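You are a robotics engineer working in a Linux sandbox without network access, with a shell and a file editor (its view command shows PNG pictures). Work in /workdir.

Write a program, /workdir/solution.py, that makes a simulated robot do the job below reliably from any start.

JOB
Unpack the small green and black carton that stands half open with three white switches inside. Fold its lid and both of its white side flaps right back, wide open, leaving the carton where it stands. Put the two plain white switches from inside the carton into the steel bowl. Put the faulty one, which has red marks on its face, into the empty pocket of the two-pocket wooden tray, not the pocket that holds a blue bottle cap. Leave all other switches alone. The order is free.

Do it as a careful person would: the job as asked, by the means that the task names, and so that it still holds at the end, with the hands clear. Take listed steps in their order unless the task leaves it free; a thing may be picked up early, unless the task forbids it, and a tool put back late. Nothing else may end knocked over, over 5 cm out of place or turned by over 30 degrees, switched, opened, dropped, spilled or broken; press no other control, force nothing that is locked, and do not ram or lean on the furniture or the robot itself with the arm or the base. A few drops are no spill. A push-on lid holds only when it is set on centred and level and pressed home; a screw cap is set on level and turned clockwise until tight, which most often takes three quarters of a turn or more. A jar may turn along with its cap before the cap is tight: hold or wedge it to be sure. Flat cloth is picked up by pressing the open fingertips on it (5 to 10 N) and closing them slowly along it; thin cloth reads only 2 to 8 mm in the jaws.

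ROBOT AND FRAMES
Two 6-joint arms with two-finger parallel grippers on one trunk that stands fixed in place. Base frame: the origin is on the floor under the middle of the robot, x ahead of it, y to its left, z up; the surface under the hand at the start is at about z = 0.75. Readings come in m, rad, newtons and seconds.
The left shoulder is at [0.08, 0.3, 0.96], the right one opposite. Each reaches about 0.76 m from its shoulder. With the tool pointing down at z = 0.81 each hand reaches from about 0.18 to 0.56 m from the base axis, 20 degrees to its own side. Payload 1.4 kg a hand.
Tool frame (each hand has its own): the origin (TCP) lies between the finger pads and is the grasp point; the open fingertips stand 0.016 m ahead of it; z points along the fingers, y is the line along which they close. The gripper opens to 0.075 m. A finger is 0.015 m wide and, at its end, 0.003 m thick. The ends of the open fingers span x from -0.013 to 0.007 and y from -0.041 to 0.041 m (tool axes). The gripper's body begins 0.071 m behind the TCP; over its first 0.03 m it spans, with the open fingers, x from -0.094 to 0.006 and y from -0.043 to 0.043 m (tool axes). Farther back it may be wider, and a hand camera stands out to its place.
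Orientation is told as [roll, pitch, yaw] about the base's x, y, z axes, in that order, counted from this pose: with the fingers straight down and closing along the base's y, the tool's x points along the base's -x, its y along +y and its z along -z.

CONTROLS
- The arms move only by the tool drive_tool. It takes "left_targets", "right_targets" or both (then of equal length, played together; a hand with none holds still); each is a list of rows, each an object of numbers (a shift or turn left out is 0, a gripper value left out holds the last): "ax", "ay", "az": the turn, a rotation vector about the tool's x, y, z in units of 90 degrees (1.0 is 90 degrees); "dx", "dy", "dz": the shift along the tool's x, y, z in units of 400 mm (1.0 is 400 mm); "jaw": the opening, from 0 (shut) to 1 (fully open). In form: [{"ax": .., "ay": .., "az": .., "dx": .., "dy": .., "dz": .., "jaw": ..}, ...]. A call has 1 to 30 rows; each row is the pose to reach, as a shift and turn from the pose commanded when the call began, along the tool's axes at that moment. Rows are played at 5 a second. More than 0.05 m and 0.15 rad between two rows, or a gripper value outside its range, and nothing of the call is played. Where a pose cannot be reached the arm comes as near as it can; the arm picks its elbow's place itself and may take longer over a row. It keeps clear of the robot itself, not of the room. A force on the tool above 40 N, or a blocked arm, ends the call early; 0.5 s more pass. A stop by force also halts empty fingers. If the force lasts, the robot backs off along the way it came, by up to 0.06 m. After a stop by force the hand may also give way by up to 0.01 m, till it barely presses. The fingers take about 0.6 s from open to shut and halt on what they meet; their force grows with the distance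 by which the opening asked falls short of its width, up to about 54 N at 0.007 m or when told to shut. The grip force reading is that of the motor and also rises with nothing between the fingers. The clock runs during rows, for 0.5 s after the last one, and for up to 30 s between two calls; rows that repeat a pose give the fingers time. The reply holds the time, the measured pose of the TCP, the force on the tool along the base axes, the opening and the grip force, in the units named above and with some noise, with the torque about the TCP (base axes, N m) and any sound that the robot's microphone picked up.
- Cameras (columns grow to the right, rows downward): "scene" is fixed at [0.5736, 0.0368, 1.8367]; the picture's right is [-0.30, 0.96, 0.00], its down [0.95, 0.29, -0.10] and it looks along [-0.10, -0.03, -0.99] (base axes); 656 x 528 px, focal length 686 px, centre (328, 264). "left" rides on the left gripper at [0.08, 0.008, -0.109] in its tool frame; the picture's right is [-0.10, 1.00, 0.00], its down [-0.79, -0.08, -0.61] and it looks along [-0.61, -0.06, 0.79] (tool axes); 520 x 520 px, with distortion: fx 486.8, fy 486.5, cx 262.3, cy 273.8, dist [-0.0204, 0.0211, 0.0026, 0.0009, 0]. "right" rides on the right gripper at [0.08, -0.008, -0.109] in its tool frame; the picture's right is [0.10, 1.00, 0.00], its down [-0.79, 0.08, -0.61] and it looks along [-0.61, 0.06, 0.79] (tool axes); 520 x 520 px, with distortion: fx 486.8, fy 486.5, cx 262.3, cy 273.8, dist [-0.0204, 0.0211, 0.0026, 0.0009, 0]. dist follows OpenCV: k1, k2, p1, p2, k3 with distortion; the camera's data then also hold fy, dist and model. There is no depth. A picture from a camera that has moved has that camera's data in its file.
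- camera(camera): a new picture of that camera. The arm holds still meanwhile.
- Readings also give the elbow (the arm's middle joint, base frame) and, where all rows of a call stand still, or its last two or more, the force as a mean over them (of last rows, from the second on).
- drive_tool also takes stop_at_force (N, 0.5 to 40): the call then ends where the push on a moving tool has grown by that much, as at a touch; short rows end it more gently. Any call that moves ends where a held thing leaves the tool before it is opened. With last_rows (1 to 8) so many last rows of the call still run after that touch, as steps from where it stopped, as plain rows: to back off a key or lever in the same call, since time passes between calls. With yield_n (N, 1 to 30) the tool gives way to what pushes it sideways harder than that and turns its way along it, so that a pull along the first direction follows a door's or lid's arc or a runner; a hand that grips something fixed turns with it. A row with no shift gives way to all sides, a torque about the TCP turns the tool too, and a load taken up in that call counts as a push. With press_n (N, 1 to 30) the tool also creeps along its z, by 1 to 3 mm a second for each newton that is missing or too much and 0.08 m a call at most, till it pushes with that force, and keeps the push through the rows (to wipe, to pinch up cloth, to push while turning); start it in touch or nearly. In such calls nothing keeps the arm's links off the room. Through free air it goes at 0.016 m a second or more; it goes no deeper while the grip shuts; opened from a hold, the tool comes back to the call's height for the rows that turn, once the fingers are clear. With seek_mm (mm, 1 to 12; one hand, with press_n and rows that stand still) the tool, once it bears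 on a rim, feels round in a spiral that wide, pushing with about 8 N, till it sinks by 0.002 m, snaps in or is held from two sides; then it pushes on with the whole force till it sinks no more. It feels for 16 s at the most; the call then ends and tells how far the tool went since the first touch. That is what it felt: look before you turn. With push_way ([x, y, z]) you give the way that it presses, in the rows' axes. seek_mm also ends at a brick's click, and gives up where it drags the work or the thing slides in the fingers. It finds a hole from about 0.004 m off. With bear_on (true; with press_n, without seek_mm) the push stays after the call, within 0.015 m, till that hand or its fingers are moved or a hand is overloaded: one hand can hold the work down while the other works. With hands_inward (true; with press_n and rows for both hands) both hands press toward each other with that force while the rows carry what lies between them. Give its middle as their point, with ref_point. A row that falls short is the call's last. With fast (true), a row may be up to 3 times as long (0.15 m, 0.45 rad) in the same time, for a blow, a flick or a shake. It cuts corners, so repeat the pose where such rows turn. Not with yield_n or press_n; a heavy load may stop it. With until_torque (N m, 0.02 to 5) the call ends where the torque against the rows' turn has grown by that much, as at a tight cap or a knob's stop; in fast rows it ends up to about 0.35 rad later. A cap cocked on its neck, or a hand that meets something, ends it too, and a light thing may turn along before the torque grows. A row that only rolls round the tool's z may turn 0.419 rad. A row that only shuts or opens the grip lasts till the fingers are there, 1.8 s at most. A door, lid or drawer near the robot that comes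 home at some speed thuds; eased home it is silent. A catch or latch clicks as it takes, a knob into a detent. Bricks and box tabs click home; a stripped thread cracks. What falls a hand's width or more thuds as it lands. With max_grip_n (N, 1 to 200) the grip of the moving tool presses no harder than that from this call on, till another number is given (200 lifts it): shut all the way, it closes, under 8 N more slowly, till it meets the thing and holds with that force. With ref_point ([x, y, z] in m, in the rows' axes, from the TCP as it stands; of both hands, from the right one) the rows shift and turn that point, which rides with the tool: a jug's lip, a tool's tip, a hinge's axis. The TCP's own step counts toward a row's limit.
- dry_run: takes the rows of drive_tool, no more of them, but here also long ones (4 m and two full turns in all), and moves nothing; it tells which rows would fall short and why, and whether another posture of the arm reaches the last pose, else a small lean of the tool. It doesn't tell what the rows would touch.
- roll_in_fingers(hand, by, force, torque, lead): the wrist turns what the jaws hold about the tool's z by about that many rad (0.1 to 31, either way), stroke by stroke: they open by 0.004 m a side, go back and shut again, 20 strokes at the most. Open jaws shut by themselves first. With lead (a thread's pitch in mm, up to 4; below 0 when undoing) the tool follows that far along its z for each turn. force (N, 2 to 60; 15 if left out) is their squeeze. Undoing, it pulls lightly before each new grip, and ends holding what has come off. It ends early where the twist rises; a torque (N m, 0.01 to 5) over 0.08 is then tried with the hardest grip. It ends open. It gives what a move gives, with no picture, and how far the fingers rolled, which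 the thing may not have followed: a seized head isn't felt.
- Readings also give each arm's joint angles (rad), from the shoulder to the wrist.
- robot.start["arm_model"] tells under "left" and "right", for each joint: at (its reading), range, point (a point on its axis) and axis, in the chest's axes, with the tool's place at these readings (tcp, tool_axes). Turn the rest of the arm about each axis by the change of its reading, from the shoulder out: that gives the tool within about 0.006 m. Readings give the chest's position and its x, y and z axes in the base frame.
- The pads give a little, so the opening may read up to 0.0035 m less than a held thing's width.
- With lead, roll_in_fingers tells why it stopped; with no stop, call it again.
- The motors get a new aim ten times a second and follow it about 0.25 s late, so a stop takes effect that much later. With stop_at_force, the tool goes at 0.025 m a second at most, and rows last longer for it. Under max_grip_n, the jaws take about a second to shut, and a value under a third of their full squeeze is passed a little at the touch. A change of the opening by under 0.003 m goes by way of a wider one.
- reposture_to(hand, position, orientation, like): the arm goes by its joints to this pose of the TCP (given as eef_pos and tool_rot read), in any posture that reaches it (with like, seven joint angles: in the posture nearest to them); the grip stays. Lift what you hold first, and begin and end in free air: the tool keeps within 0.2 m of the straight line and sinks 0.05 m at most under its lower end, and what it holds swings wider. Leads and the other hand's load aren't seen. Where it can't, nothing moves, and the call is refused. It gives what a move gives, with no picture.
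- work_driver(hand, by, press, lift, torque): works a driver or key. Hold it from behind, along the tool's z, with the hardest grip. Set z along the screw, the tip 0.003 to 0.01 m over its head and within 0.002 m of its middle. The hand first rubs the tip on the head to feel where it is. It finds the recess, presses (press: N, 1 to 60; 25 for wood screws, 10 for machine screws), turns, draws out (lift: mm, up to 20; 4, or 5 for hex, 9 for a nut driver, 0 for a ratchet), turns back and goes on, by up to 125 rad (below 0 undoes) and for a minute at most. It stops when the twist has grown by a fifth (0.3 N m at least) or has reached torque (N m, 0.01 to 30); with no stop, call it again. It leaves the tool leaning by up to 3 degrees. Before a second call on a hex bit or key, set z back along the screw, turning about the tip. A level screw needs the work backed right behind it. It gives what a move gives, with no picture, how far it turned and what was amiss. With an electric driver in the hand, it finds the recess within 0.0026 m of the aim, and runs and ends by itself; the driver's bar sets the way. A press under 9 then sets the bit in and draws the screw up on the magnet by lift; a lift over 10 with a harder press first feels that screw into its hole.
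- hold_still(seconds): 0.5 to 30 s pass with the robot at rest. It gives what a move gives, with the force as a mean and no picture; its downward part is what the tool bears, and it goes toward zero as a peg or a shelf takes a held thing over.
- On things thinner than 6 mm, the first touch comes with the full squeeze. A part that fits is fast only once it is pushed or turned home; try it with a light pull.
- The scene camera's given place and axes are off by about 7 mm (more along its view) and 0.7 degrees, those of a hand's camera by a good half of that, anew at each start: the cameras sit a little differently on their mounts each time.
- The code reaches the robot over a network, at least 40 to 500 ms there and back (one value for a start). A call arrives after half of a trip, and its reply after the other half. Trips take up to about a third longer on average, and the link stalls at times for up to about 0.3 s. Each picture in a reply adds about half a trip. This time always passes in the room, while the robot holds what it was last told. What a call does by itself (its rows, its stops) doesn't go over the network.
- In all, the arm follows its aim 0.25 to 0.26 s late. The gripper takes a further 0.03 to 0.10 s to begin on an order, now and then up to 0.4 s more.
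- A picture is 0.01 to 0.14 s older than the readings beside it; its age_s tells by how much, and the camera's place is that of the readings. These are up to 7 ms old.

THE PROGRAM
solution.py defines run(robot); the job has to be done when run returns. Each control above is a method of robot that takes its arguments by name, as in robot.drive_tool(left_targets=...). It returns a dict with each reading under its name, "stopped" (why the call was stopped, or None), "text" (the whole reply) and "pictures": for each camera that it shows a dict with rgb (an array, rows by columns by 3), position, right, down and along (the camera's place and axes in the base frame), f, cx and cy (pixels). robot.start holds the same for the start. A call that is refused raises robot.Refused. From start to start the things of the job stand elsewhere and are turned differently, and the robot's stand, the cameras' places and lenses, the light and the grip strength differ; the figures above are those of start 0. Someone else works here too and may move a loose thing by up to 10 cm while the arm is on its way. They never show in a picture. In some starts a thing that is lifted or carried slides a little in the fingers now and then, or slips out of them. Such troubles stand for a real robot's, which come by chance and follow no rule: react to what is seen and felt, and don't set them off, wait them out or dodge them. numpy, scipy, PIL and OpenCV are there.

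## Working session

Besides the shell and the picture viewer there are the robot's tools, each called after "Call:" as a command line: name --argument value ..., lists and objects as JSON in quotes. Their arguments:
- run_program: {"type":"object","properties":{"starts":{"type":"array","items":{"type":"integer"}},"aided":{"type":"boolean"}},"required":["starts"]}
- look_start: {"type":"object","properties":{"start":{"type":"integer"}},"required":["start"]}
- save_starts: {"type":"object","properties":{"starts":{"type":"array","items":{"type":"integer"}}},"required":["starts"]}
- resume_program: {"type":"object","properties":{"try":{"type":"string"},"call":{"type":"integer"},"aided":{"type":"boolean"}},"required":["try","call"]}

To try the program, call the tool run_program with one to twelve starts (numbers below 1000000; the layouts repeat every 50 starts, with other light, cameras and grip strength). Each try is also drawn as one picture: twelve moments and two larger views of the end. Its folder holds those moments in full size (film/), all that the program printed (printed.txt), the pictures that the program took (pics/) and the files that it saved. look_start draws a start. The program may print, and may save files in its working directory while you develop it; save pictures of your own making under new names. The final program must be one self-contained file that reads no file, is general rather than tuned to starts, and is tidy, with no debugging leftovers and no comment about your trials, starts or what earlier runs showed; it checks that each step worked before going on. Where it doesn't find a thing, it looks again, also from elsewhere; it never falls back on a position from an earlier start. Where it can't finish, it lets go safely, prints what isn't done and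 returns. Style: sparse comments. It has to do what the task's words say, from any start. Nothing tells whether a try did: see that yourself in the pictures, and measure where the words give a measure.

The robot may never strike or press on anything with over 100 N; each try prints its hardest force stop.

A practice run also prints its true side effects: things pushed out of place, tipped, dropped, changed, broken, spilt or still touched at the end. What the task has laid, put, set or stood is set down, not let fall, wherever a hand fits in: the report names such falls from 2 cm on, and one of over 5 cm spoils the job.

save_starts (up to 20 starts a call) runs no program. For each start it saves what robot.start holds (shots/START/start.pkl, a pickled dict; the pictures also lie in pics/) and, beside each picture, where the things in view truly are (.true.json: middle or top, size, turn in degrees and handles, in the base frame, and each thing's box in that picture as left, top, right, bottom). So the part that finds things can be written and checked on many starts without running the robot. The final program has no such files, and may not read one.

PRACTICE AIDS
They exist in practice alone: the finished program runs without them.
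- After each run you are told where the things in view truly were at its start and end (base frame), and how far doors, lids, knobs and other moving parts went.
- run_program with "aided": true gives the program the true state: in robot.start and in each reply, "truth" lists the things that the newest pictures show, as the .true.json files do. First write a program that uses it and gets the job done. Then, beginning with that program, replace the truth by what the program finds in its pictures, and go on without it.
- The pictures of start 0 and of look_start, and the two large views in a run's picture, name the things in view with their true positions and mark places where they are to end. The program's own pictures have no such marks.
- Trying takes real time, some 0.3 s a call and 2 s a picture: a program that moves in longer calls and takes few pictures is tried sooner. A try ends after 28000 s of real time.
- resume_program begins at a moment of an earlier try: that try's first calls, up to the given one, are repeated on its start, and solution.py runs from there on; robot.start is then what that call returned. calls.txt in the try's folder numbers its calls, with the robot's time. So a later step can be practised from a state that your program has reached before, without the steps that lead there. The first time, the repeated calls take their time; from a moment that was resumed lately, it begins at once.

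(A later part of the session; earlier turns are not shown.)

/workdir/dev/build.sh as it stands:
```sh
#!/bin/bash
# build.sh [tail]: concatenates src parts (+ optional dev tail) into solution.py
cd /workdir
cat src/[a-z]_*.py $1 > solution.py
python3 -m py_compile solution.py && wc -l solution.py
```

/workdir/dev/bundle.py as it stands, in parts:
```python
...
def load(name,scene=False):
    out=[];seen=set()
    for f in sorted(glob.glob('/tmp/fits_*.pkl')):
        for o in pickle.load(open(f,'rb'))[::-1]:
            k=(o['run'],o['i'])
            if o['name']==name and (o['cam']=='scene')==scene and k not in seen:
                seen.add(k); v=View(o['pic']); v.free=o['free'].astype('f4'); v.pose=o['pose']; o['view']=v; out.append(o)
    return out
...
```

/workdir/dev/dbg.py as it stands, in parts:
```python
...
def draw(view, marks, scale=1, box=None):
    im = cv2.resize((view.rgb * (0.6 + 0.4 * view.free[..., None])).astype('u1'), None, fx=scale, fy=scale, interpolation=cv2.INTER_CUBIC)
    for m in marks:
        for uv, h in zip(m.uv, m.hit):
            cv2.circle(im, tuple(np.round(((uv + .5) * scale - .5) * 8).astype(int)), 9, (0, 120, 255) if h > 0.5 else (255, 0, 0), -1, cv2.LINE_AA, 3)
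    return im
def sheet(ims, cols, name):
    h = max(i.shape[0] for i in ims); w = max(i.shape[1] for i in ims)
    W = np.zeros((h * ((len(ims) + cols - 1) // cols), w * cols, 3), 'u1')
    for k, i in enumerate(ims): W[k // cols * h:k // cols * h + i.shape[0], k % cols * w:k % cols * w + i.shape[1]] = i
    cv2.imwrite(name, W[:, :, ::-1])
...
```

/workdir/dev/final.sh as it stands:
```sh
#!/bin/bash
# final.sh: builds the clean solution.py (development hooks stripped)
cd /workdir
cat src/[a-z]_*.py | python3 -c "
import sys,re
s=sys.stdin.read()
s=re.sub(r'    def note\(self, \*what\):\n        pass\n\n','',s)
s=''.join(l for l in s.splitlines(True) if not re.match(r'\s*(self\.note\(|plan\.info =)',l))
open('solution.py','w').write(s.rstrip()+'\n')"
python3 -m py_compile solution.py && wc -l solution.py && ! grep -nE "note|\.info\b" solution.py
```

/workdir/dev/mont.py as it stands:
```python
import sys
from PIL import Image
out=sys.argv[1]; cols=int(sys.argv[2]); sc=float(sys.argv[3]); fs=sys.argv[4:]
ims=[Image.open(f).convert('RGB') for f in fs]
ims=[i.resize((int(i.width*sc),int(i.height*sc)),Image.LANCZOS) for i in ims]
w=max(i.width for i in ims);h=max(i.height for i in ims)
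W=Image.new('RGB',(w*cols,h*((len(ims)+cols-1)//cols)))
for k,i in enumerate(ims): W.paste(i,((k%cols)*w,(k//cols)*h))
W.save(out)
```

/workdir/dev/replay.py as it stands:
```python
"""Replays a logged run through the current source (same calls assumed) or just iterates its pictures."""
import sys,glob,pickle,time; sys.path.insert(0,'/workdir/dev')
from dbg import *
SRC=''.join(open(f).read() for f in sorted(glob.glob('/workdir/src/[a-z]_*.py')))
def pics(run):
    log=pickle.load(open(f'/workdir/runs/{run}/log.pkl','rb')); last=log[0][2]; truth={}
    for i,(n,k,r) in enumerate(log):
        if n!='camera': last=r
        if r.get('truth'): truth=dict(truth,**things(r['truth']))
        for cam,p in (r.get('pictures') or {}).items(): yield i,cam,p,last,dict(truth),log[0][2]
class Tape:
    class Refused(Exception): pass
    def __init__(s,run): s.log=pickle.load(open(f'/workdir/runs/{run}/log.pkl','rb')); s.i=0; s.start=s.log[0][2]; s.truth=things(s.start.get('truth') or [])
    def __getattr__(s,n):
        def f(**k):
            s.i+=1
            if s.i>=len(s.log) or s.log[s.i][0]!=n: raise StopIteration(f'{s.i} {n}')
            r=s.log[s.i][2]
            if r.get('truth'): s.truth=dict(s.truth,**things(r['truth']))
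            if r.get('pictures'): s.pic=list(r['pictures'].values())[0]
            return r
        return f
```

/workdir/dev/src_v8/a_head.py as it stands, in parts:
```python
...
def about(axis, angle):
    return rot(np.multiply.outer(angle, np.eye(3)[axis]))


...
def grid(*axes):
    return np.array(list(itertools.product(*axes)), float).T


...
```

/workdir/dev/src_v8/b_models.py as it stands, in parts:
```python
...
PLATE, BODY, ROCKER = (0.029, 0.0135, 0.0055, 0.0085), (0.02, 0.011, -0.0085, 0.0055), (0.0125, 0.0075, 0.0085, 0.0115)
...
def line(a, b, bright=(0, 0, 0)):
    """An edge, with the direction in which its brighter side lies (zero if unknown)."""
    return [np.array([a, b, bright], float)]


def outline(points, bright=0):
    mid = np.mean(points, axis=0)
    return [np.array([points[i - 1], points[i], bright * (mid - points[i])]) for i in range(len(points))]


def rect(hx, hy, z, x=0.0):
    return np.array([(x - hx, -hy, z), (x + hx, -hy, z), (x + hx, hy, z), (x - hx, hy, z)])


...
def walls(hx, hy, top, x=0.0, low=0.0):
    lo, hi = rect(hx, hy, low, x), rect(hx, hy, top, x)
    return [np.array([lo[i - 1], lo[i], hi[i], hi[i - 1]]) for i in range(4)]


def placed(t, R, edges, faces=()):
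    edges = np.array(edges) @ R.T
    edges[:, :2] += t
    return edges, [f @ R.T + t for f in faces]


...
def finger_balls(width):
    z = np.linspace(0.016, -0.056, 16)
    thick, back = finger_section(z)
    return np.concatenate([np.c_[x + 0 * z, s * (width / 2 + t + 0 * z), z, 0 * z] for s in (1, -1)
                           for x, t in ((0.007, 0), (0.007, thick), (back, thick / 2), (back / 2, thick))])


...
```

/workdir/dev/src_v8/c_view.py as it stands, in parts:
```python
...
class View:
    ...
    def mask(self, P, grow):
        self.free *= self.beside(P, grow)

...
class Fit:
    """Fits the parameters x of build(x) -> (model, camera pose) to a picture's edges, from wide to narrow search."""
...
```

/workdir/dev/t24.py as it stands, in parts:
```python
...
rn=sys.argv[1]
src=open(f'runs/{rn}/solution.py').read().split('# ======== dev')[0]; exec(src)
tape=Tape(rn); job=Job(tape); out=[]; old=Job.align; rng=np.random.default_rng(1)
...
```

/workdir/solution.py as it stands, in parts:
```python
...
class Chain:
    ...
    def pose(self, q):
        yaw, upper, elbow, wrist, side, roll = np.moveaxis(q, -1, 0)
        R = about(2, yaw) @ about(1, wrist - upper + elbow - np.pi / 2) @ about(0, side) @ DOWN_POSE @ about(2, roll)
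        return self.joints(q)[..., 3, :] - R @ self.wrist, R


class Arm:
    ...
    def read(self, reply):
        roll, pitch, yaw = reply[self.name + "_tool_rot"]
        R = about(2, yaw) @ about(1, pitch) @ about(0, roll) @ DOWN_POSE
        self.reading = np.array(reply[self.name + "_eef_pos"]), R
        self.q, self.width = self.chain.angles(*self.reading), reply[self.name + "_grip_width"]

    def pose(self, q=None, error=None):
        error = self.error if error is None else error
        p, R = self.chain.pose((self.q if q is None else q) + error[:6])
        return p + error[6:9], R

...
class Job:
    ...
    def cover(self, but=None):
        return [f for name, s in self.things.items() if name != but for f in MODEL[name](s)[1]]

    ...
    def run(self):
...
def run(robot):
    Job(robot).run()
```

View /tmp/m.png

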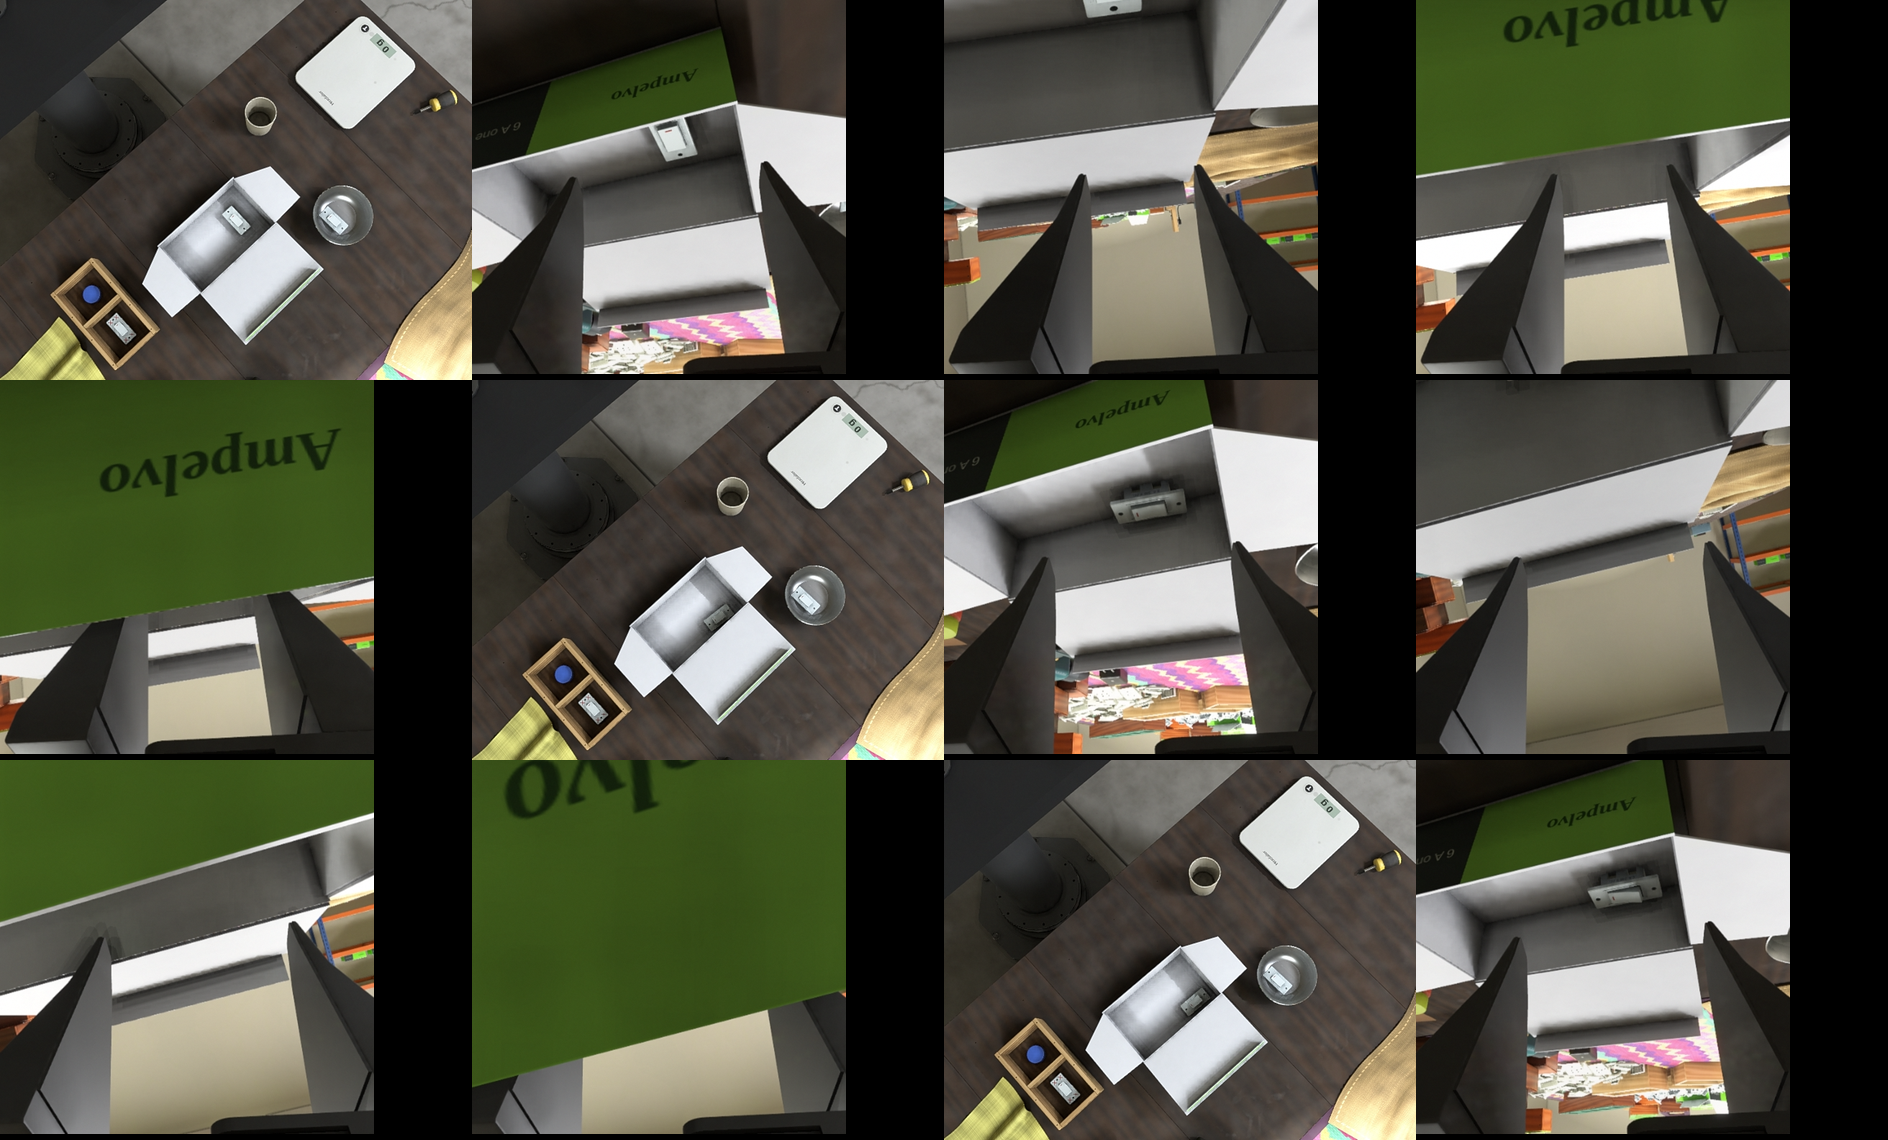

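```bash
cd /workdir/runs/036_start523/pics && ls | grep png | tr '\n' ' '; cd ../../036_start503/pics; echo; ls | grep png | tr '\n' ' '; cd ../../036_start539/pics; echo; ls | grep png | tr '\n' ' '; cat /workdir/dev/tail.py
```

```text
000_left.png 000_right.png 000_scene.png 006_scene.png 009_left.png 012_left.png 018_left.png 021_scene.png 024_right.png 027_right.png 033_right.png 036_scene.png 039_right.png 042_right.png 048_right.png 051_scene.png 054_right.png 056_right.png 059_right.png 061_right.png 069_right.png 071_right.png 073_right.png 076_right.png 081_right.png 083_scene.png 085_left.png 088_left.png 090_left.png 093_left.png 100_left.png 102_left.png 104_left.png 107_left.png 111_left.png 114_scene.png 116_left.png 119_left.png 121_left.png 123_left.png 130_left.png 132_left.png 136_scene.png 139_left.png 141_left.png 144_left.png 146_left.png 148_left.png 153_left.png 155_scene.png 157_left.png 159_scene.png 161_right.png 163_scene.png 165_right.png 
000_left.png 000_right.png 000_scene.png 006_scene.png 009_left.png 012_left.png 019_left.png 022_scene.png 025_right.png 028_right.png 034_right.png 037_scene.png 040_right.png 043_right.png 050_right.png 053_scene.png 056_right.png 058_right.png 061_right.png 063_right.png 071_right.png 073_right.png 075_right.png 078_right.png 083_right.png 085_scene.png 088_right.png 090_right.png 092_right.png 095_right.png 102_right.png 104_right.png 106_right.png 111_scene.png 113_left.png 116_left.png 118_left.png 120_left.png 127_left.png 129_left.png 131_left.png 134_left.png 138_left.png 141_scene.png 143_right.png 145_right.png 148_right.png 150_right.png 156_right.png 159_right.png 161_right.png 166_scene.png 168_left.png 170_left.png 172_left.png 175_left.png 182_scene.png 183_scene.png 186_left.png 188_left.png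 190_left.png 192_left.png 199_left.png 201_left.png 203_left.png 205_left.png 209_left.png 212_scene.png 214_left.png 216_scene.png 218_right.png 220_scene.png 222_right.png 
000_left.png 000_right.png 000_scene.png 006_scene.png 009_left.png 012_left.png 018_left.png 021_scene.png 024_right.png 027_right.png 033_right.png 036_scene.png 039_left.png 042_left.png 049_left.png 052_scene.png 055_right.png 057_right.png 060_right.png 062_right.png 068_right.png 071_right.png 073_right.png 075_right.png 080_right.png 083_scene.png 086_left.png 088_left.png 090_left.png 093_left.png 100_left.png 102_left.png 104_left.png 107_left.png 111_left.png 114_scene.png 116_left.png 119_left.png 121_left.png 123_left.png 130_left.png 132_left.png 135_left.png 137_left.png 140_scene.png 142_left.png 144_left.png 147_left.png 149_left.png 153_left.png 156_scene.png 158_left.png 160_scene.png 162_right.png 164_scene.png 166_right.png 

# ======== development hooks
import sys, pickle, time, traceback
sys.path.insert(0, '/workdir/dev')
import dbg
_run = run
class Spy:
    def __init__(s, r): s.r = r; s.start = r.start; s.log = [('start', {}, r.start)]; s.truth = r.start.get('truth'); s.Refused = r.Refused; s.t = 0; s.last = r.start
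    def __getattr__(s, n):
        def f(**k):
            r = getattr(s.r, n)(**k); s.log.append((n, k, r))
            if r.get('truth'): s.truth = r['truth']
            if n != 'camera': s.last = r
            return r
        return f
def run(robot):
    spy = Spy(robot); t0 = time.process_time(); out = open('notes.txt', 'w'); dbg.install(globals(), spy, out)
    try: _run(spy)
    finally:
        pickle.dump(spy.log, open('log.pkl', 'wb')); print('cpu', round(time.process_time() - t0))
```

View /workdir/runs/036_start523/film.png

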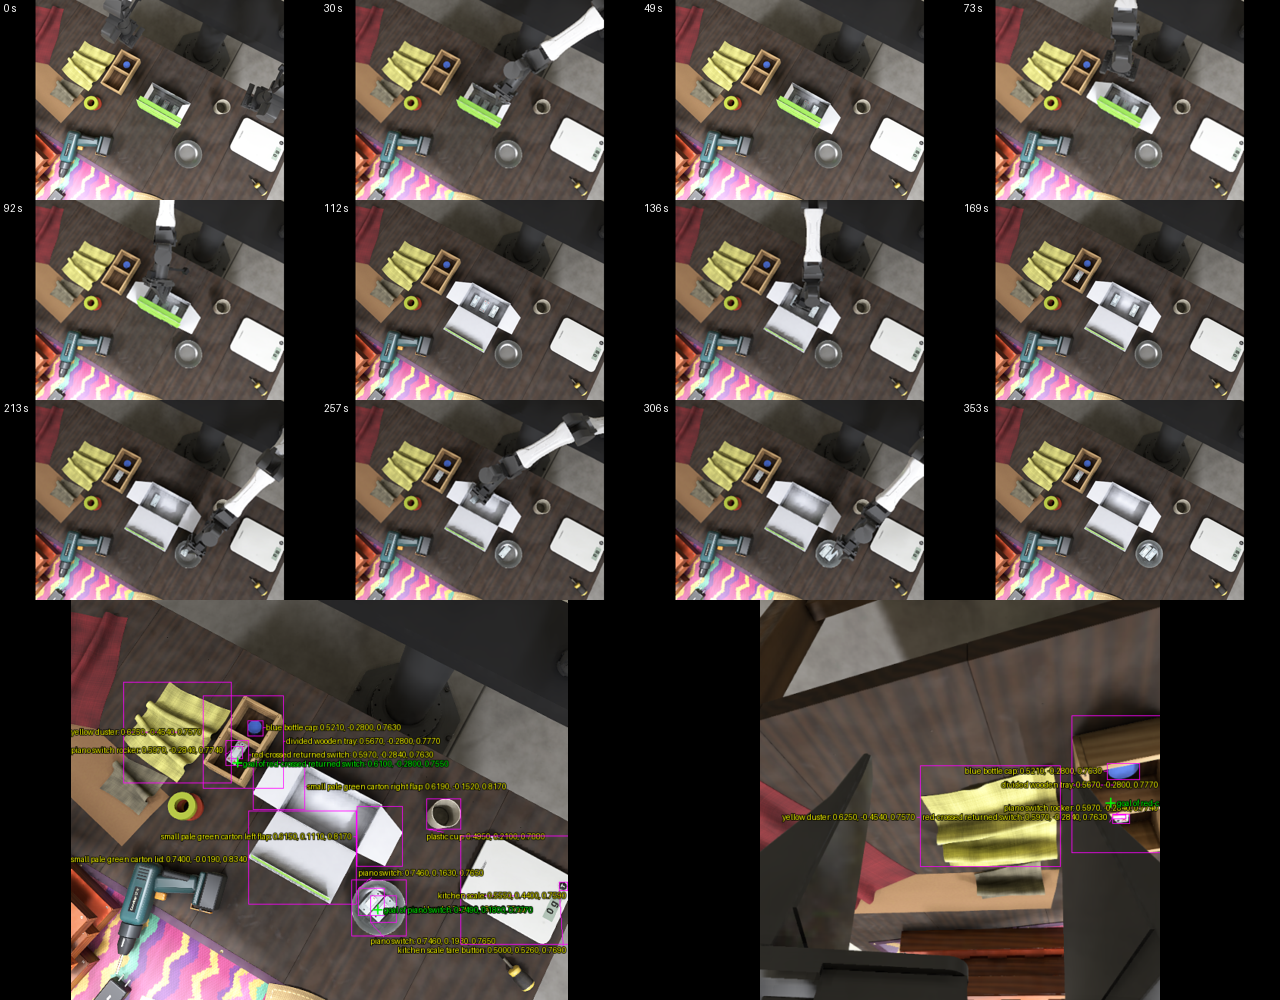

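```bash
cd /workdir && dev/build.sh dev/tail.py
```

```text
1562 solution.py
```

Call:
run_program --starts '[523,503,539]' --aided true

```text
start 523: the program ran to its end; ended at 319 s after 125 calls; force stops 0; side effects: none; picture: runs/037_start523/film.png
truly, at the start (base frame, m): small pale green carton lid middle [0.671, -0.02, 0.885], turned to 86.1 degrees (shut 0.0, open 170.0); small pale green carton left flap middle [0.622, 0.065, 0.842], turned to 64.9 degrees (shut 0.0, open 175.0); small pale green carton right flap middle [0.622, -0.105, 0.842], turned to 64.9 degrees (shut 0.0, open 175.0); red-crossed returned switch middle [0.615, -0.02, 0.76], turned 180.0 degrees; divided wooden tray near part top [0.619, -0.28, 0.755], turned -180.0 degrees; piano switch middle [0.615, 0.03, 0.76], turned 180.0 degrees; steel bowl middle [0.752, 0.178, 0.773], turned 113.0 degrees; piano switch middle [0.615, -0.07, 0.76], turned 180.0 degrees; plastic cup middle [0.495, 0.21, 0.788], turned -180.0 degrees; blue bottle cap middle [0.527, -0.28, 0.763], turned -180.0 degrees; divided wooden tray middle [0.575, -0.28, 0.777], turned -180.0 degrees; kitchen scale middle [0.555, 0.44, 0.759], turned 180.0 degrees; kitchen scale tare button middle [0.5, 0.526, 0.769], slid to -0.0 (shut 0.0, open 0.002); yellow duster middle [0.625, -0.454, 0.757], its own corners [[0.731, -0.378, 0.751], [0.51, -0.36, 0.753], [0.519, -0.536, 0.751], [0.703, -0.554, 0.751]], 67% lying open; piano switch rocker middle [0.615, -0.07, 0.771], turned to 0.0 degrees (shut 0.0, open 10.0); piano switch rocker middle [0.615, 0.03, 0.771], turned to 0.0 degrees (shut 0.0, open 10.0)
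truly, at the end (base frame, m): small pale green carton lid middle [0.746, -0.02, 0.829], turned to 170.0 degrees (shut 0.0, open 170.0); small pale green carton left flap middle [0.622, 0.111, 0.816], turned to 175.0 degrees (shut 0.0, open 175.0); small pale green carton right flap middle [0.622, -0.151, 0.816], turned to 175.0 degrees (shut 0.0, open 175.0); red-crossed returned switch middle [0.623, -0.28, 0.763], turned -175.0 degrees; divided wooden tray near part top [0.619, -0.28, 0.755], turned -180.0 degrees; piano switch middle [0.747, 0.16, 0.765], turned 159.0 degrees; steel bowl middle [0.751, 0.179, 0.773], turned 113.0 degrees; piano switch middle [0.744, 0.193, 0.767], turned 172.0 degrees; kitchen scale tare button middle [0.5, 0.526, 0.769], slid to -0.0 (shut 0.0, open 0.002); blue bottle cap middle [0.527, -0.28, 0.763], turned -180.0 degrees; plastic cup middle [0.495, 0.21, 0.788], turned -180.0 degrees; kitchen scale middle [0.555, 0.44, 0.759], turned 180.0 degrees; divided wooden tray middle [0.575, -0.28, 0.777], turned -180.0 degrees; yellow duster middle [0.625, -0.454, 0.757], its own corners [[0.731, -0.378, 0.751], [0.51, -0.36, 0.753], [0.519, -0.536, 0.751], [0.703, -0.554, 0.751]], 67% lying open; piano switch rocker middle [0.623, -0.28, 0.774], turned to 0.0 degrees (shut 0.0, open 10.0)
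truly, parts that move: small pale green carton lid turns from 0 (shut) to 170 (open) degrees: 86.1 at the start, 86.1 to 170 on the way, 170 at the end; small pale green carton left flap turns from 0 (shut) to 175 (open) degrees: 64.9 at the start, 64.9 to 175 on the way, 175 at the end; small pale green carton right flap turns from 0 (shut) to 175 (open) degrees: 64.9 at the start, 64.9 to 175 on the way, 175 at the end; kitchen scale tare button slides from 0 (shut) to 2 (open) mm: -0 at the start, -0 to -0 on the way, -0 at the end; piano switch rocker turns from 0 (shut) to 10 (open) degrees: 0 at the start, 0 to 0 on the way, 0 at the end; piano switch rocker turns from 0 (shut) to 10 (open) degrees: 0 at the start, 0 to 0 on the way, 0 at the end; piano switch rocker turns from 0 (shut) to 10 (open) degrees: 0 at the start, 0 to 0 on the way, 0 at the end; amber battery catch turns from 0 (shut) to 12 (open) degrees: -0 at the start, -0 to -0 on the way, -0 at the end
Done.
cpu 55

start 503: the program ran to its end; ended at 457 s after 169 calls; force stops 0; side effects: none; picture: runs/037_start503/film.png
truly, at the start (base frame, m): small pale green carton lid middle [0.683, -0.07, 0.885], turned to 86.1 degrees (shut 0.0, open 170.0); small pale green carton left flap middle [0.634, 0.015, 0.842], turned to 64.9 degrees (shut 0.0, open 175.0); small pale green carton right flap middle [0.634, -0.155, 0.842], turned to 64.9 degrees (shut 0.0, open 175.0); red-crossed returned switch middle [0.627, -0.07, 0.76], turned 180.0 degrees; divided wooden tray near part top [0.631, -0.33, 0.755], turned -180.0 degrees; piano switch middle [0.627, -0.02, 0.76], turned 180.0 degrees; steel bowl middle [0.66, 0.174, 0.773], turned 94.0 degrees; piano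 switch middle [0.627, -0.12, 0.76], turned 180.0 degrees; blue bottle cap middle [0.539, -0.33, 0.763], turned -180.0 degrees; plastic cup middle [0.507, 0.16, 0.788], turned -180.0 degrees; divided wooden tray middle [0.587, -0.33, 0.777], turned -180.0 degrees; kitchen scale middle [0.567, 0.39, 0.759], turned 180.0 degrees; piano switch rocker middle [0.627, -0.12, 0.771], turned to 0.0 degrees (shut 0.0, open 10.0); yellow duster middle [0.625, -0.504, 0.757], its own corners [[0.731, -0.428, 0.751], [0.51, -0.41, 0.753], [0.519, -0.586, 0.751], [0.703, -0.604, 0.751]], 67% lying open; small pale green carton middle [0.627, -0.07, 0.782], turned -90.0 degrees; piano switch rocker middle [0.627, -0.07, 0.771], turned to 0.0 degrees (shut 0.0, open 10.0)
truly, at the end (base frame, m): small pale green carton lid middle [0.758, -0.07, 0.829], turned to 170.0 degrees (shut 0.0, open 170.0); small pale green carton left flap middle [0.634, 0.061, 0.816], turned to 175.0 degrees (shut 0.0, open 175.0); small pale green carton right flap middle [0.634, -0.201, 0.816], turned to 175.0 degrees (shut 0.0, open 175.0); red-crossed returned switch middle [0.631, -0.332, 0.763], turned 176.0 degrees; divided wooden tray near part top [0.631, -0.33, 0.755], turned -180.0 degrees; piano switch middle [0.663, 0.193, 0.765], turned 164.0 degrees; steel bowl middle [0.66, 0.174, 0.773], turned 94.0 degrees; piano switch middle [0.655, 0.161, 0.767], turned 142.0 degrees; blue bottle cap middle [0.539, -0.33, 0.763], turned -180.0 degrees; kitchen scale middle [0.567, 0.39, 0.759], turned 180.0 degrees; divided wooden tray middle [0.587, -0.33, 0.777], turned -180.0 degrees; plastic cup middle [0.507, 0.16, 0.788], turned -180.0 degrees; piano switch rocker middle [0.631, -0.332,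 0.774], turned to 0.0 degrees (shut 0.0, open 10.0); yellow duster middle [0.625, -0.504, 0.757], its own corners [[0.731, -0.428, 0.751], [0.51, -0.41, 0.753], [0.519, -0.586, 0.751], [0.703, -0.604, 0.751]], 67% lying open
truly, parts that move: small pale green carton lid turns from 0 (shut) to 170 (open) degrees: 86.1 at the start, 86.1 to 170 on the way, 170 at the end; small pale green carton left flap turns from 0 (shut) to 175 (open) degrees: 64.9 at the start, 64.9 to 175 on the way, 175 at the end; small pale green carton right flap turns from 0 (shut) to 175 (open) degrees: 64.9 at the start, 64.9 to 175 on the way, 175 at the end; piano switch rocker turns from 0 (shut) to 10 (open) degrees: 0 at the start, 0 to 0 on the way, 0 at the end; piano switch rocker turns from 0 (shut) to 10 (open) degrees: 0 at the start, 0 to 0 on the way, 0 at the end; piano switch rocker turns from 0 (shut) to 10 (open) degrees: 0 at the start, 0 to 0 on the way, 0 at the end; amber battery catch turns from 0 (shut) to 12 (open) degrees: -0 at the start, -0 to -0 on the way, -0 at the end; piano switch rocker turns from 0 (shut) to 10 (open) degrees: 0 at the start, 0 to 0 on the way, 0 at the end
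Done.
cpu 72

start 539: the program ran to its end; ended at 297 s after 123 calls; force stops 0; side effects: none; picture: runs/037_start539/film.png
truly, at the start (base frame, m): small pale green carton lid middle [0.64, 0.03, 0.885], turned to 86.1 degrees (shut 0.0, open 170.0); small pale green carton left flap middle [0.591, 0.115, 0.842], turned to 64.9 degrees (shut 0.0, open 175.0); small pale green carton right flap middle [0.591, -0.055, 0.842], turned to 64.9 degrees (shut 0.0, open 175.0); red-crossed returned switch middle [0.584, 0.03, 0.76], turned 180.0 degrees; divided wooden tray near part top [0.588, -0.23, 0.755], turned -180.0 degrees; piano switch middle [0.584, 0.08, 0.76], turned 180.0 degrees; steel bowl middle [0.603, 0.225, 0.773], turned 174.0 degrees; piano switch middle [0.584, -0.02, 0.76], turned 180.0 degrees; plastic cup middle [0.464, 0.26, 0.788], turned -180.0 degrees; blue bottle cap middle [0.496, -0.23, 0.763], turned -180.0 degrees; divided wooden tray middle [0.544, -0.23, 0.777], turned -180.0 degrees; yellow duster middle [0.575, -0.404, 0.757], its own corners [[0.681, -0.328, 0.751], [0.46, -0.31, 0.753], [0.469, -0.486, 0.751], [0.653, -0.504, 0.751]], 67% lying open; kitchen scale middle [0.524, 0.49, 0.759], turned 180.0 degrees; piano switch rocker middle [0.584, 0.08, 0.771], turned to 0.0 degrees (shut 0.0, open 10.0); yellow insulating tape middle [0.722, -0.275, 0.777], turned -180.0 degrees; red insulating tape middle [0.715, -0.266, 0.759], turned -180.0 degrees
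truly, at the end (base frame, m): small pale green carton lid middle [0.715, 0.03, 0.83], turned to 169.0 degrees (shut 0.0, open 170.0); small pale green carton left flap middle [0.591, 0.161, 0.816], turned to 175.0 degrees (shut 0.0, open 175.0); small pale green carton right flap middle [0.591, -0.101, 0.817], turned to 172.4 degrees (shut 0.0, open 175.0); red-crossed returned switch middle [0.593, -0.231, 0.763], turned -176.0 degrees; divided wooden tray near part top [0.588, -0.23, 0.755], turned -180.0 degrees; piano switch middle [0.617, 0.235, 0.765], turned 116.0 degrees; steel bowl middle [0.601, 0.226, 0.773], turned 174.0 degrees; piano switch middle [0.59, 0.224, 0.767], turned 132.0 degrees; plastic cup middle [0.464, 0.26, 0.788], turned -180.0 degrees; kitchen scale middle [0.524, 0.49, 0.759], turned 180.0 degrees; blue bottle cap middle [0.496, -0.23, 0.763], turned -180.0 degrees; yellow duster middle [0.575, -0.404, 0.757], its own corners [[0.681, -0.328, 0.751], [0.46, -0.31, 0.753], [0.469, -0.486, 0.751], [0.653, -0.504, 0.751]], 67% lying open; divided wooden tray middle [0.544, -0.23, 0.777], turned -180.0 degrees; piano switch rocker middle [0.589, 0.223, 0.778], turned to 0.0 degrees (shut 0.0, open 10.0); piano switch rocker middle [0.593, -0.231, 0.774], turned to 0.0 degrees (shut 0.0, open 10.0); piano switch rocker middle [0.617, 0.235, 0.776], turned to 0.0 degrees (shut 0.0, open 10.0)
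truly, parts that move: small pale green carton lid turns from 0 (shut) to 170 (open) degrees: 86.1 at the start, 86.1 to 169 on the way, 169 at the end; small pale green carton left flap turns from 0 (shut) to 175 (open) degrees: 64.9 at the start, 64.9 to 175 on the way, 175 at the end; small pale green carton right flap turns from 0 (shut) to 175 (open) degrees: 64.9 at the start, 64.9 to 172.4 on the way, 172.4 at the end; piano switch rocker turns from 0 (shut) to 10 (open) degrees: 0 at the start, 0 to 0 on the way, 0 at the end; piano switch rocker turns from 0 (shut) to 10 (open) degrees: 0 at the start, 0 to 0 on the way, 0 at the end; piano switch rocker turns from 0 (shut) to 10 (open) degrees: 0 at the start, 0 to 0 on the way, 0 at the end; piano switch rocker turns from 0 (shut) to 10 (open) degrees: 0 at the start, 0 to 0 on the way, 0 at the end; amber battery catch turns from 0 (shut) to 12 (open) degrees: -0 at the start, -0 to -0 on the way, -0 at the end
Done.
cpu 56
```

```bash
cd /workdir/runs/036_start523/pics && python3 /workdir/dev/mont.py /tmp/m.png 4 0.72 051_scene.png 054_right.png 056_right.png 059_right.png 061_right.png 069_right.png 071_right.png 073_right.png 076_right.png 081_right.png 083_scene.png 048_right.png
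```

```text
(no output)
```

View /tmp/m.png

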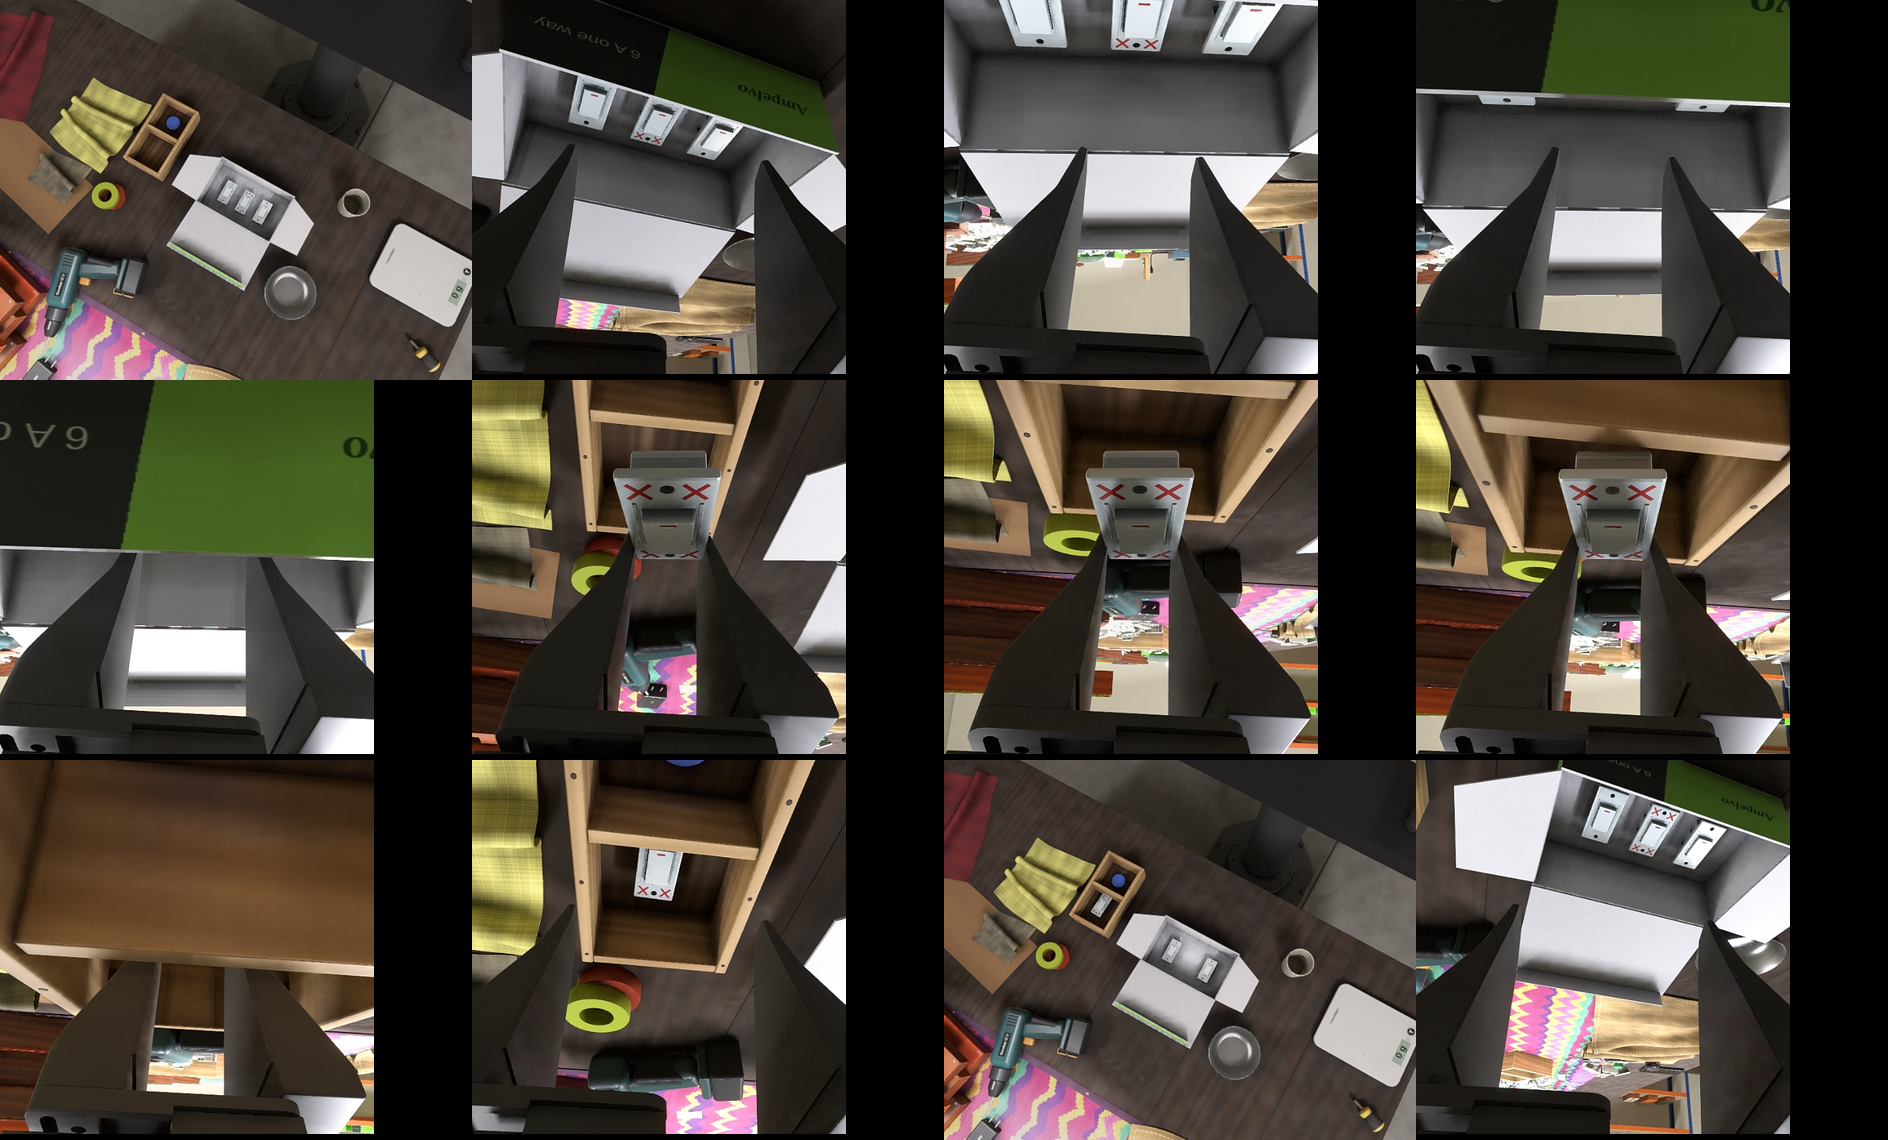

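```bash
cd /workdir && dev/final.sh
cat > dev/t34.py <<'EOF'
"""Collects the hand pictures taken while a switch is held, by replaying logged runs."""
import sys,os,io,contextlib; sys.path.insert(0,'dev')
from replay import *
for rn in sys.argv[1:]:
    rn=rn.replace('runs/','')
    src=open(f'runs/{rn}/solution.py').read().split('# ======== development hooks')[0]
    G={}; exec(src,G); tape=Tape(rn); job=G['Job'](tape); out=[]; old=G['Job'].hand_view
    def hv(self,arm):
        v=old(self,arm)
        if arm in self.holds:
            h=self.holds[arm]
            out.append(dict(i=tape.i,pic=tape.pic,mount=(v.mount[0]+arm.error[9:],v.mount[1]),width=arm.width,p=h.p,R=h.R,rest=h.rest,axis=h.grasp.axis,hold=id(h),arm=arm.name,pose=arm.pose(),cover=self.cover()))
            keep.append(h)
        return v
    keep=[]; G['Job'].hand_view=hv
    try:
        with contextlib.redirect_stdout(io.StringIO()): job.run()
        end='ok'
    except Exception as e: end=repr(e)
    os.makedirs('holds',exist_ok=True); pickle.dump(out,open(f'holds/{rn}.pkl','wb')); print(rn,len(out),end,flush=True)
EOF
(python3 dev/t34.py runs/034* runs/037_start523 > /tmp/a.txt 2>&1 & python3 dev/t34.py runs/035* runs/037_start5[03]? > /tmp/b.txt 2>&1 & wait); cat /tmp/a.txt /tmp/b.txt
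```

```text
1528 solution.py
Still running in the background as job /tmp/bash_jobs.1000/3913cc70fde9 (pid 10371).
```

```bash
cd /workdir; cat /tmp/a.txt /tmp/b.txt | tr '\n' ';'; cat runs/036_start523/pics/069_right.json; cat dev/dbg.py
```

```text
034_start433 12 ok;034_start434 12 ok;034_start435 12 ok;034_start436 12 ok;034_start437 12 ok;034_start438 12 ok;034_start440 12 ok;034_start441 12 ok;034_start442 12 ok;034_start445 12 ok;034_start446 12 ok;034_start447 12 ok;037_start523 12 ok;035_start448 12 ok;035_start449 12 ok;035_start452 12 ok;035_start453 18 ok;035_start456 12 ok;035_start458 12 ok;035_start459 12 ok;035_start463 12 ok;035_start471 12 ok;035_start473 12 ok;035_start479 15 ok;035_start489 12 ok;037_start503 18 ok;037_start539 12 ok;{"position": [0.4531, -0.2925, 1.0009], "right": [-0.1452, 0.9891, -0.0234], "down": [0.5503, 0.1003, 0.8289], "along": [0.8223, 0.1074, -0.5589], "f": 486.8, "cx": 262.3, "cy": 273.8, "fy": 486.5, "dist": [-0.0204, 0.0211, 0.0026, 0.0009, 0], "model": "radial", "age_s": 0.042}import numpy as np, cv2, pickle, json
def draw(view, marks, scale=1, box=None):
    im = cv2.resize((view.rgb * (0.6 + 0.4 * view.free[..., None])).astype('u1'), None, fx=scale, fy=scale, interpolation=cv2.INTER_CUBIC)
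    for m in marks:
        for uv, h in zip(m.uv, m.hit):
            cv2.circle(im, tuple(np.round(((uv + .5) * scale - .5) * 8).astype(int)), 9, (0, 120, 255) if h > 0.5 else (255, 0, 0), -1, cv2.LINE_AA, 3)
    return im
def sheet(ims, cols, name):
    h = max(i.shape[0] for i in ims); w = max(i.shape[1] for i in ims)
    W = np.zeros((h * ((len(ims) + cols - 1) // cols), w * cols, 3), 'u1')
    for k, i in enumerate(ims): W[k // cols * h:k // cols * h + i.shape[0], k % cols * w:k % cols * w + i.shape[1]] = i
    cv2.imwrite(name, W[:, :, ::-1])
def things(T):
    g=lambda n:[t for t in T if t['name']==n]; o={}
    try:
        lid=g('small pale green carton lid')[0]; fl=g('small pale green carton left flap')[0]; fr=g('small pale green carton right flap')[0]
        a,b=np.array(fl['pivot']),np.array(fr['pivot']); yaw=np.arctan2(-(a-b)[0],(a-b)[1]); c=(a+b)/2
        o['carton']=np.array([c[0],c[1],yaw,*np.radians([lid['now'],fl['now'],fr['now']])])
    except IndexError: pass
    for k,n in (('bowl','steel bowl'),('cup','plastic cup')):
        if g(n): o[k]=np.array([*g(n)[0]['centre'][:2],0])
    if g('divided wooden tray'): t=g('divided wooden tray')[0]; o['tray']=np.array([*t['centre'][:2],np.radians((t['yaw']+360)%360-180)])
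    o['sw']=[t for t in T if t['name'] in('piano switch','red-crossed returned switch')]
    return o
def shot(s):
    return pickle.load(open(f'/workdir/shots/{s}/start.pkl','rb')),things(json.load(open(f'/workdir/shots/{s}/pics/000_scene.true.json'))['things'])
def install(G, spy, out, images='dbg'):
    import os; os.makedirs(images, exist_ok=True)
    def P(*a): print(f"[{len(spy.log)-1} t{spy.last['t']:.0f}]", *a, file=out, flush=True)
    def mm(x): return (np.array(x) * 1e3).round(1).tolist()
    def dg(x): return np.degrees(x).round(1).tolist()
    def T(): return things(spy.truth or [])
    def sws(): return [(t['name'][:3], t['centre'], t.get('yaw'), t.get('tilt')) for t in T()['sw']]
    def save(view, marks, tag): cv2.imwrite(f'{images}/{len(spy.log)-1:03}_{tag}.jpg', draw(view, marks)[:, :, ::-1], [1, 92])
    def note(job, kind, *a):
        if kind == 'align':
            arm, view, name, fit, s = a; t = T().get(name)
            P('align', arm.name, name, f'sc {fit.score:.2f} n {len(fit.marks.uv)} |z| {np.linalg.norm(fit.x):.1f} moved', mm((s - job.things[name])[:2]), 'ang', dg(s[2:]), 'true', dg(t[2:]) if t is not None else '')
            save(view, [fit.marks], name)
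        elif kind == 'track':
            view, name, fits = a; t = T().get(name)
            P('track', name, [(round(float(f.score), 2), round(float(f.marks.share), 2), mm(f.x[:2] - t[:2]) if t is not None else mm(f.x[:2]), dg(f.x[2])) for f in fits])
        elif kind == 'switches':
            view, fits = a
            P('switches', [(round(float(f.score), 2), round(float(f.marks.share), 2), mm(f.x[[0, 1, 3]]), dg(f.x[[2, 5]])) for f in fits[:5]], sws()); save(view, [f.marks for f in fits[:5]], 'sw')
        elif kind == 'close':
            view, fits, s, red = a
            for fit in fits[:1]: P('close', round(fit.score, 2), round(fit.marks.share, 2), 'moved', mm((fit.x - s)[[0, 1, 3]]), dg((fit.x - s)[2]), dg(fit.x[4:]), 'red', red and round(red, 3))
            if not fits: P('close NONE')
            save(view, [f.marks for f in fits[:1]], 'close')
        elif kind in ('at switch', 'at place'):
            arm, plan = a; R = arm.pose()[1]
            P(kind, arm.name, f'cost {plan.cost:.1f} gap {plan.gap*1e3:.1f} tilt {np.degrees(np.arccos(-R[2,2])):.0f} elbow {np.degrees(arm.q[2]):.0f} miss', mm(arm.miss()), 'F', spy.last[arm.name + '_contact_force'], 'w', arm.width, (dg(plan.x[[0, 3, 4]]), mm(plan.x[1:3]), 'fall', mm(plan.fall)) if hasattr(plan, 'lie') else '')
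        elif kind == 'pushed':
            arm, leaf = a; R = arm.pose()[1]
            P('pushed', arm.name, leaf, f'tilt {np.degrees(np.arccos(-R[2,2])):.0f} elbow {np.degrees(arm.q[2]):.0f} miss', mm(arm.miss()), 'err', dg(arm.error[:6]), mm(arm.error[6:]))
        else: P(kind, *[np.round(x, 3) if isinstance(x, (list, np.ndarray, float)) else x for x in a])
    G['Job'].note = note
    def pr(*a, **k):
        if out is not __import__('sys').stdout: print(*a, **k)
        P('>>>', *a)
    G['print'] = pr
```

```bash
cd /workdir && cat > dev/t35.py <<'EOF'
"""In-hand fit experiments."""
import sys,glob; sys.path.insert(0,'dev')
from replay import *
exec(SRC)
def view_of(d):
    v=View(d['pic']); v.pose=d['mount']
    fingers, body = finger_balls(d['width'])[:, :3], grid([-0.094, 0.008], [-0.07, 0.07], [-0.06, -0.075]).T
    for part in (fingers[fingers[:, 1] >= 0], fingers[fingers[:, 1] <= 0], body): v.mask(part, 10)
    return v
def whole(p,R):
    rims=[rect(x,y,z) for x,y,*zs in (PLATE,BODY) for z in zs]
    edges=[e for r in rims[:3]+[rect(*ROCKER[:2],ROCKER[3])] for e in outline(r)]
    edges+=[e for a,b in zip(*rims[2:]) for e in line(a,b)]
    return placed(p,R,edges,rims[:3]+walls(*BODY[:2],BODY[3],low=BODY[2]))
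def posed(d,x):
    R=about(1,x[3])@d['R']
    return d['p']+d['R']@x[:3], R
def build_for(d,v):
    def build(x):
        p,R=posed(d,x); return whole(p,R@about(2,x[4])@about(0,x[5])@d['rest']), v.pose
    return build
def extra():
    pics='/workdir/runs/036_start523/pics/'; out=[]
    ref=[d for d in pickle.load(open('holds/037_start523.pkl','rb')) if d['arm']=='right'][0]
    for n in ('069','071','073','076'):
        pic=json.load(open(pics+n+'_right.json')); pic['rgb']=cv2.imread(pics+n+'_right.png')[:,:,::-1]
        out.append(dict(ref,pic=pic,i=int(n)))
    return out
if __name__=='__main__':
    ims=[]
    for f in sys.argv[1:]:
        D=extra() if f=='x' else pickle.load(open(f,'rb'))
        for d in D:
            v=view_of(d); b=build_for(d,v); t0=time.time()
            fits=[Fit(v,b,[x,0,0,0,0,0],[.006,.001,.002,.08,.02,.02],[12,8,5,3,2.5],spacing=4) for x in np.arange(-.024,.025,.004)]
            fit=max(fits,key=lambda f:f.marks.hit.sum()/(len(f.marks.hit)+20))
            print(f[-12:],d['i'],d['arm'],f'{fit.score:.2f} n {len(fit.marks.uv)} zero {fits[6].score:.2f}',(fit.x[:3]*1e3).round(1),np.degrees(fit.x[3:]).round(1),f'{time.time()-t0:.2f}s')
            im=draw(v,[fit.marks],2); ims.append(im[60:600,280:760])
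    sheet(ims,4,'/tmp/m.png')
EOF
python3 dev/t35.py x holds/037_start523.pkl
```

```text
x 69 right 0.27 n 194 zero 0.20 [-22.7   0.6  -1.5] [ 6.5 -0.  -0.5] 0.30s
x 71 right 0.44 n 179 zero 0.39 [-16.2  -0.3  -0.9] [ 4.   1.  -1.7] 0.29s
x 73 right 0.53 n 111 zero 0.35 [11.9 -0.5  0.9] [ 4.5  0.2 -0.2] 0.28s
x 76 right 0.43 n 94 zero 0.34 [22.5 -0.2 -0. ] [ 9.6  0.  -0.2] 0.32s
start523.pkl 51 right 0.82 n 115 zero 0.55 [ 9.8 -0.4 -1.4] [ 5.1  0.6 -0.7] 0.23s
start523.pkl 53 right 0.73 n 140 zero 0.73 [ 5.4 -0.9 -1.3] [-3.3  0.5 -0.9] 0.26s
start523.pkl 55 right 0.79 n 143 zero 0.78 [ 4.2 -1.1 -0.8] [-3.7  0.9 -1. ] 0.26s
start523.pkl 57 right 0.40 n 98 zero 0.14 [23.9  0.   1.5] [ 4.  -0.   0.2] 0.31s
start523.pkl 77 left 0.52 n 111 zero 0.40 [21.7 -0.5 -1.8] [ 2.8  0.1 -0.4] 0.28s
start523.pkl 79 left 0.50 n 149 zero 0.48 [ 5.3 -0.9 -2.6] [-1.6  0.8 -1.3] 0.27s
start523.pkl 81 left 0.50 n 152 zero 0.41 [ 0.8 -0.4 -2. ] [-1.1  0.4 -1.3] 0.22s
start523.pkl 83 left 0.15 n 230 zero 0.08 [-27.9   0.1  -0.6] [ 1.7 -0.1  0. ] 0.28s
start523.pkl 102 left 0.34 n 188 zero 0.32 [-7.2 -1.  -0.2] [0.9 0.5 0. ] 0.33s
start523.pkl 104 left 0.34 n 140 zero 0.31 [25.1 -0.2 -1.4] [ 4.2  0.2 -0.1] 0.32s
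start523.pkl 106 left 0.34 n 171 zero 0.34 [-0.  -0.6 -1.1] [ 2.2  0.2 -0.1] 0.32s
start523.pkl 108 left 0.12 n 244 zero 0.02 [-22.7  -0.   -0.7] [-0.8 -0.1  0.2] 0.33s
```

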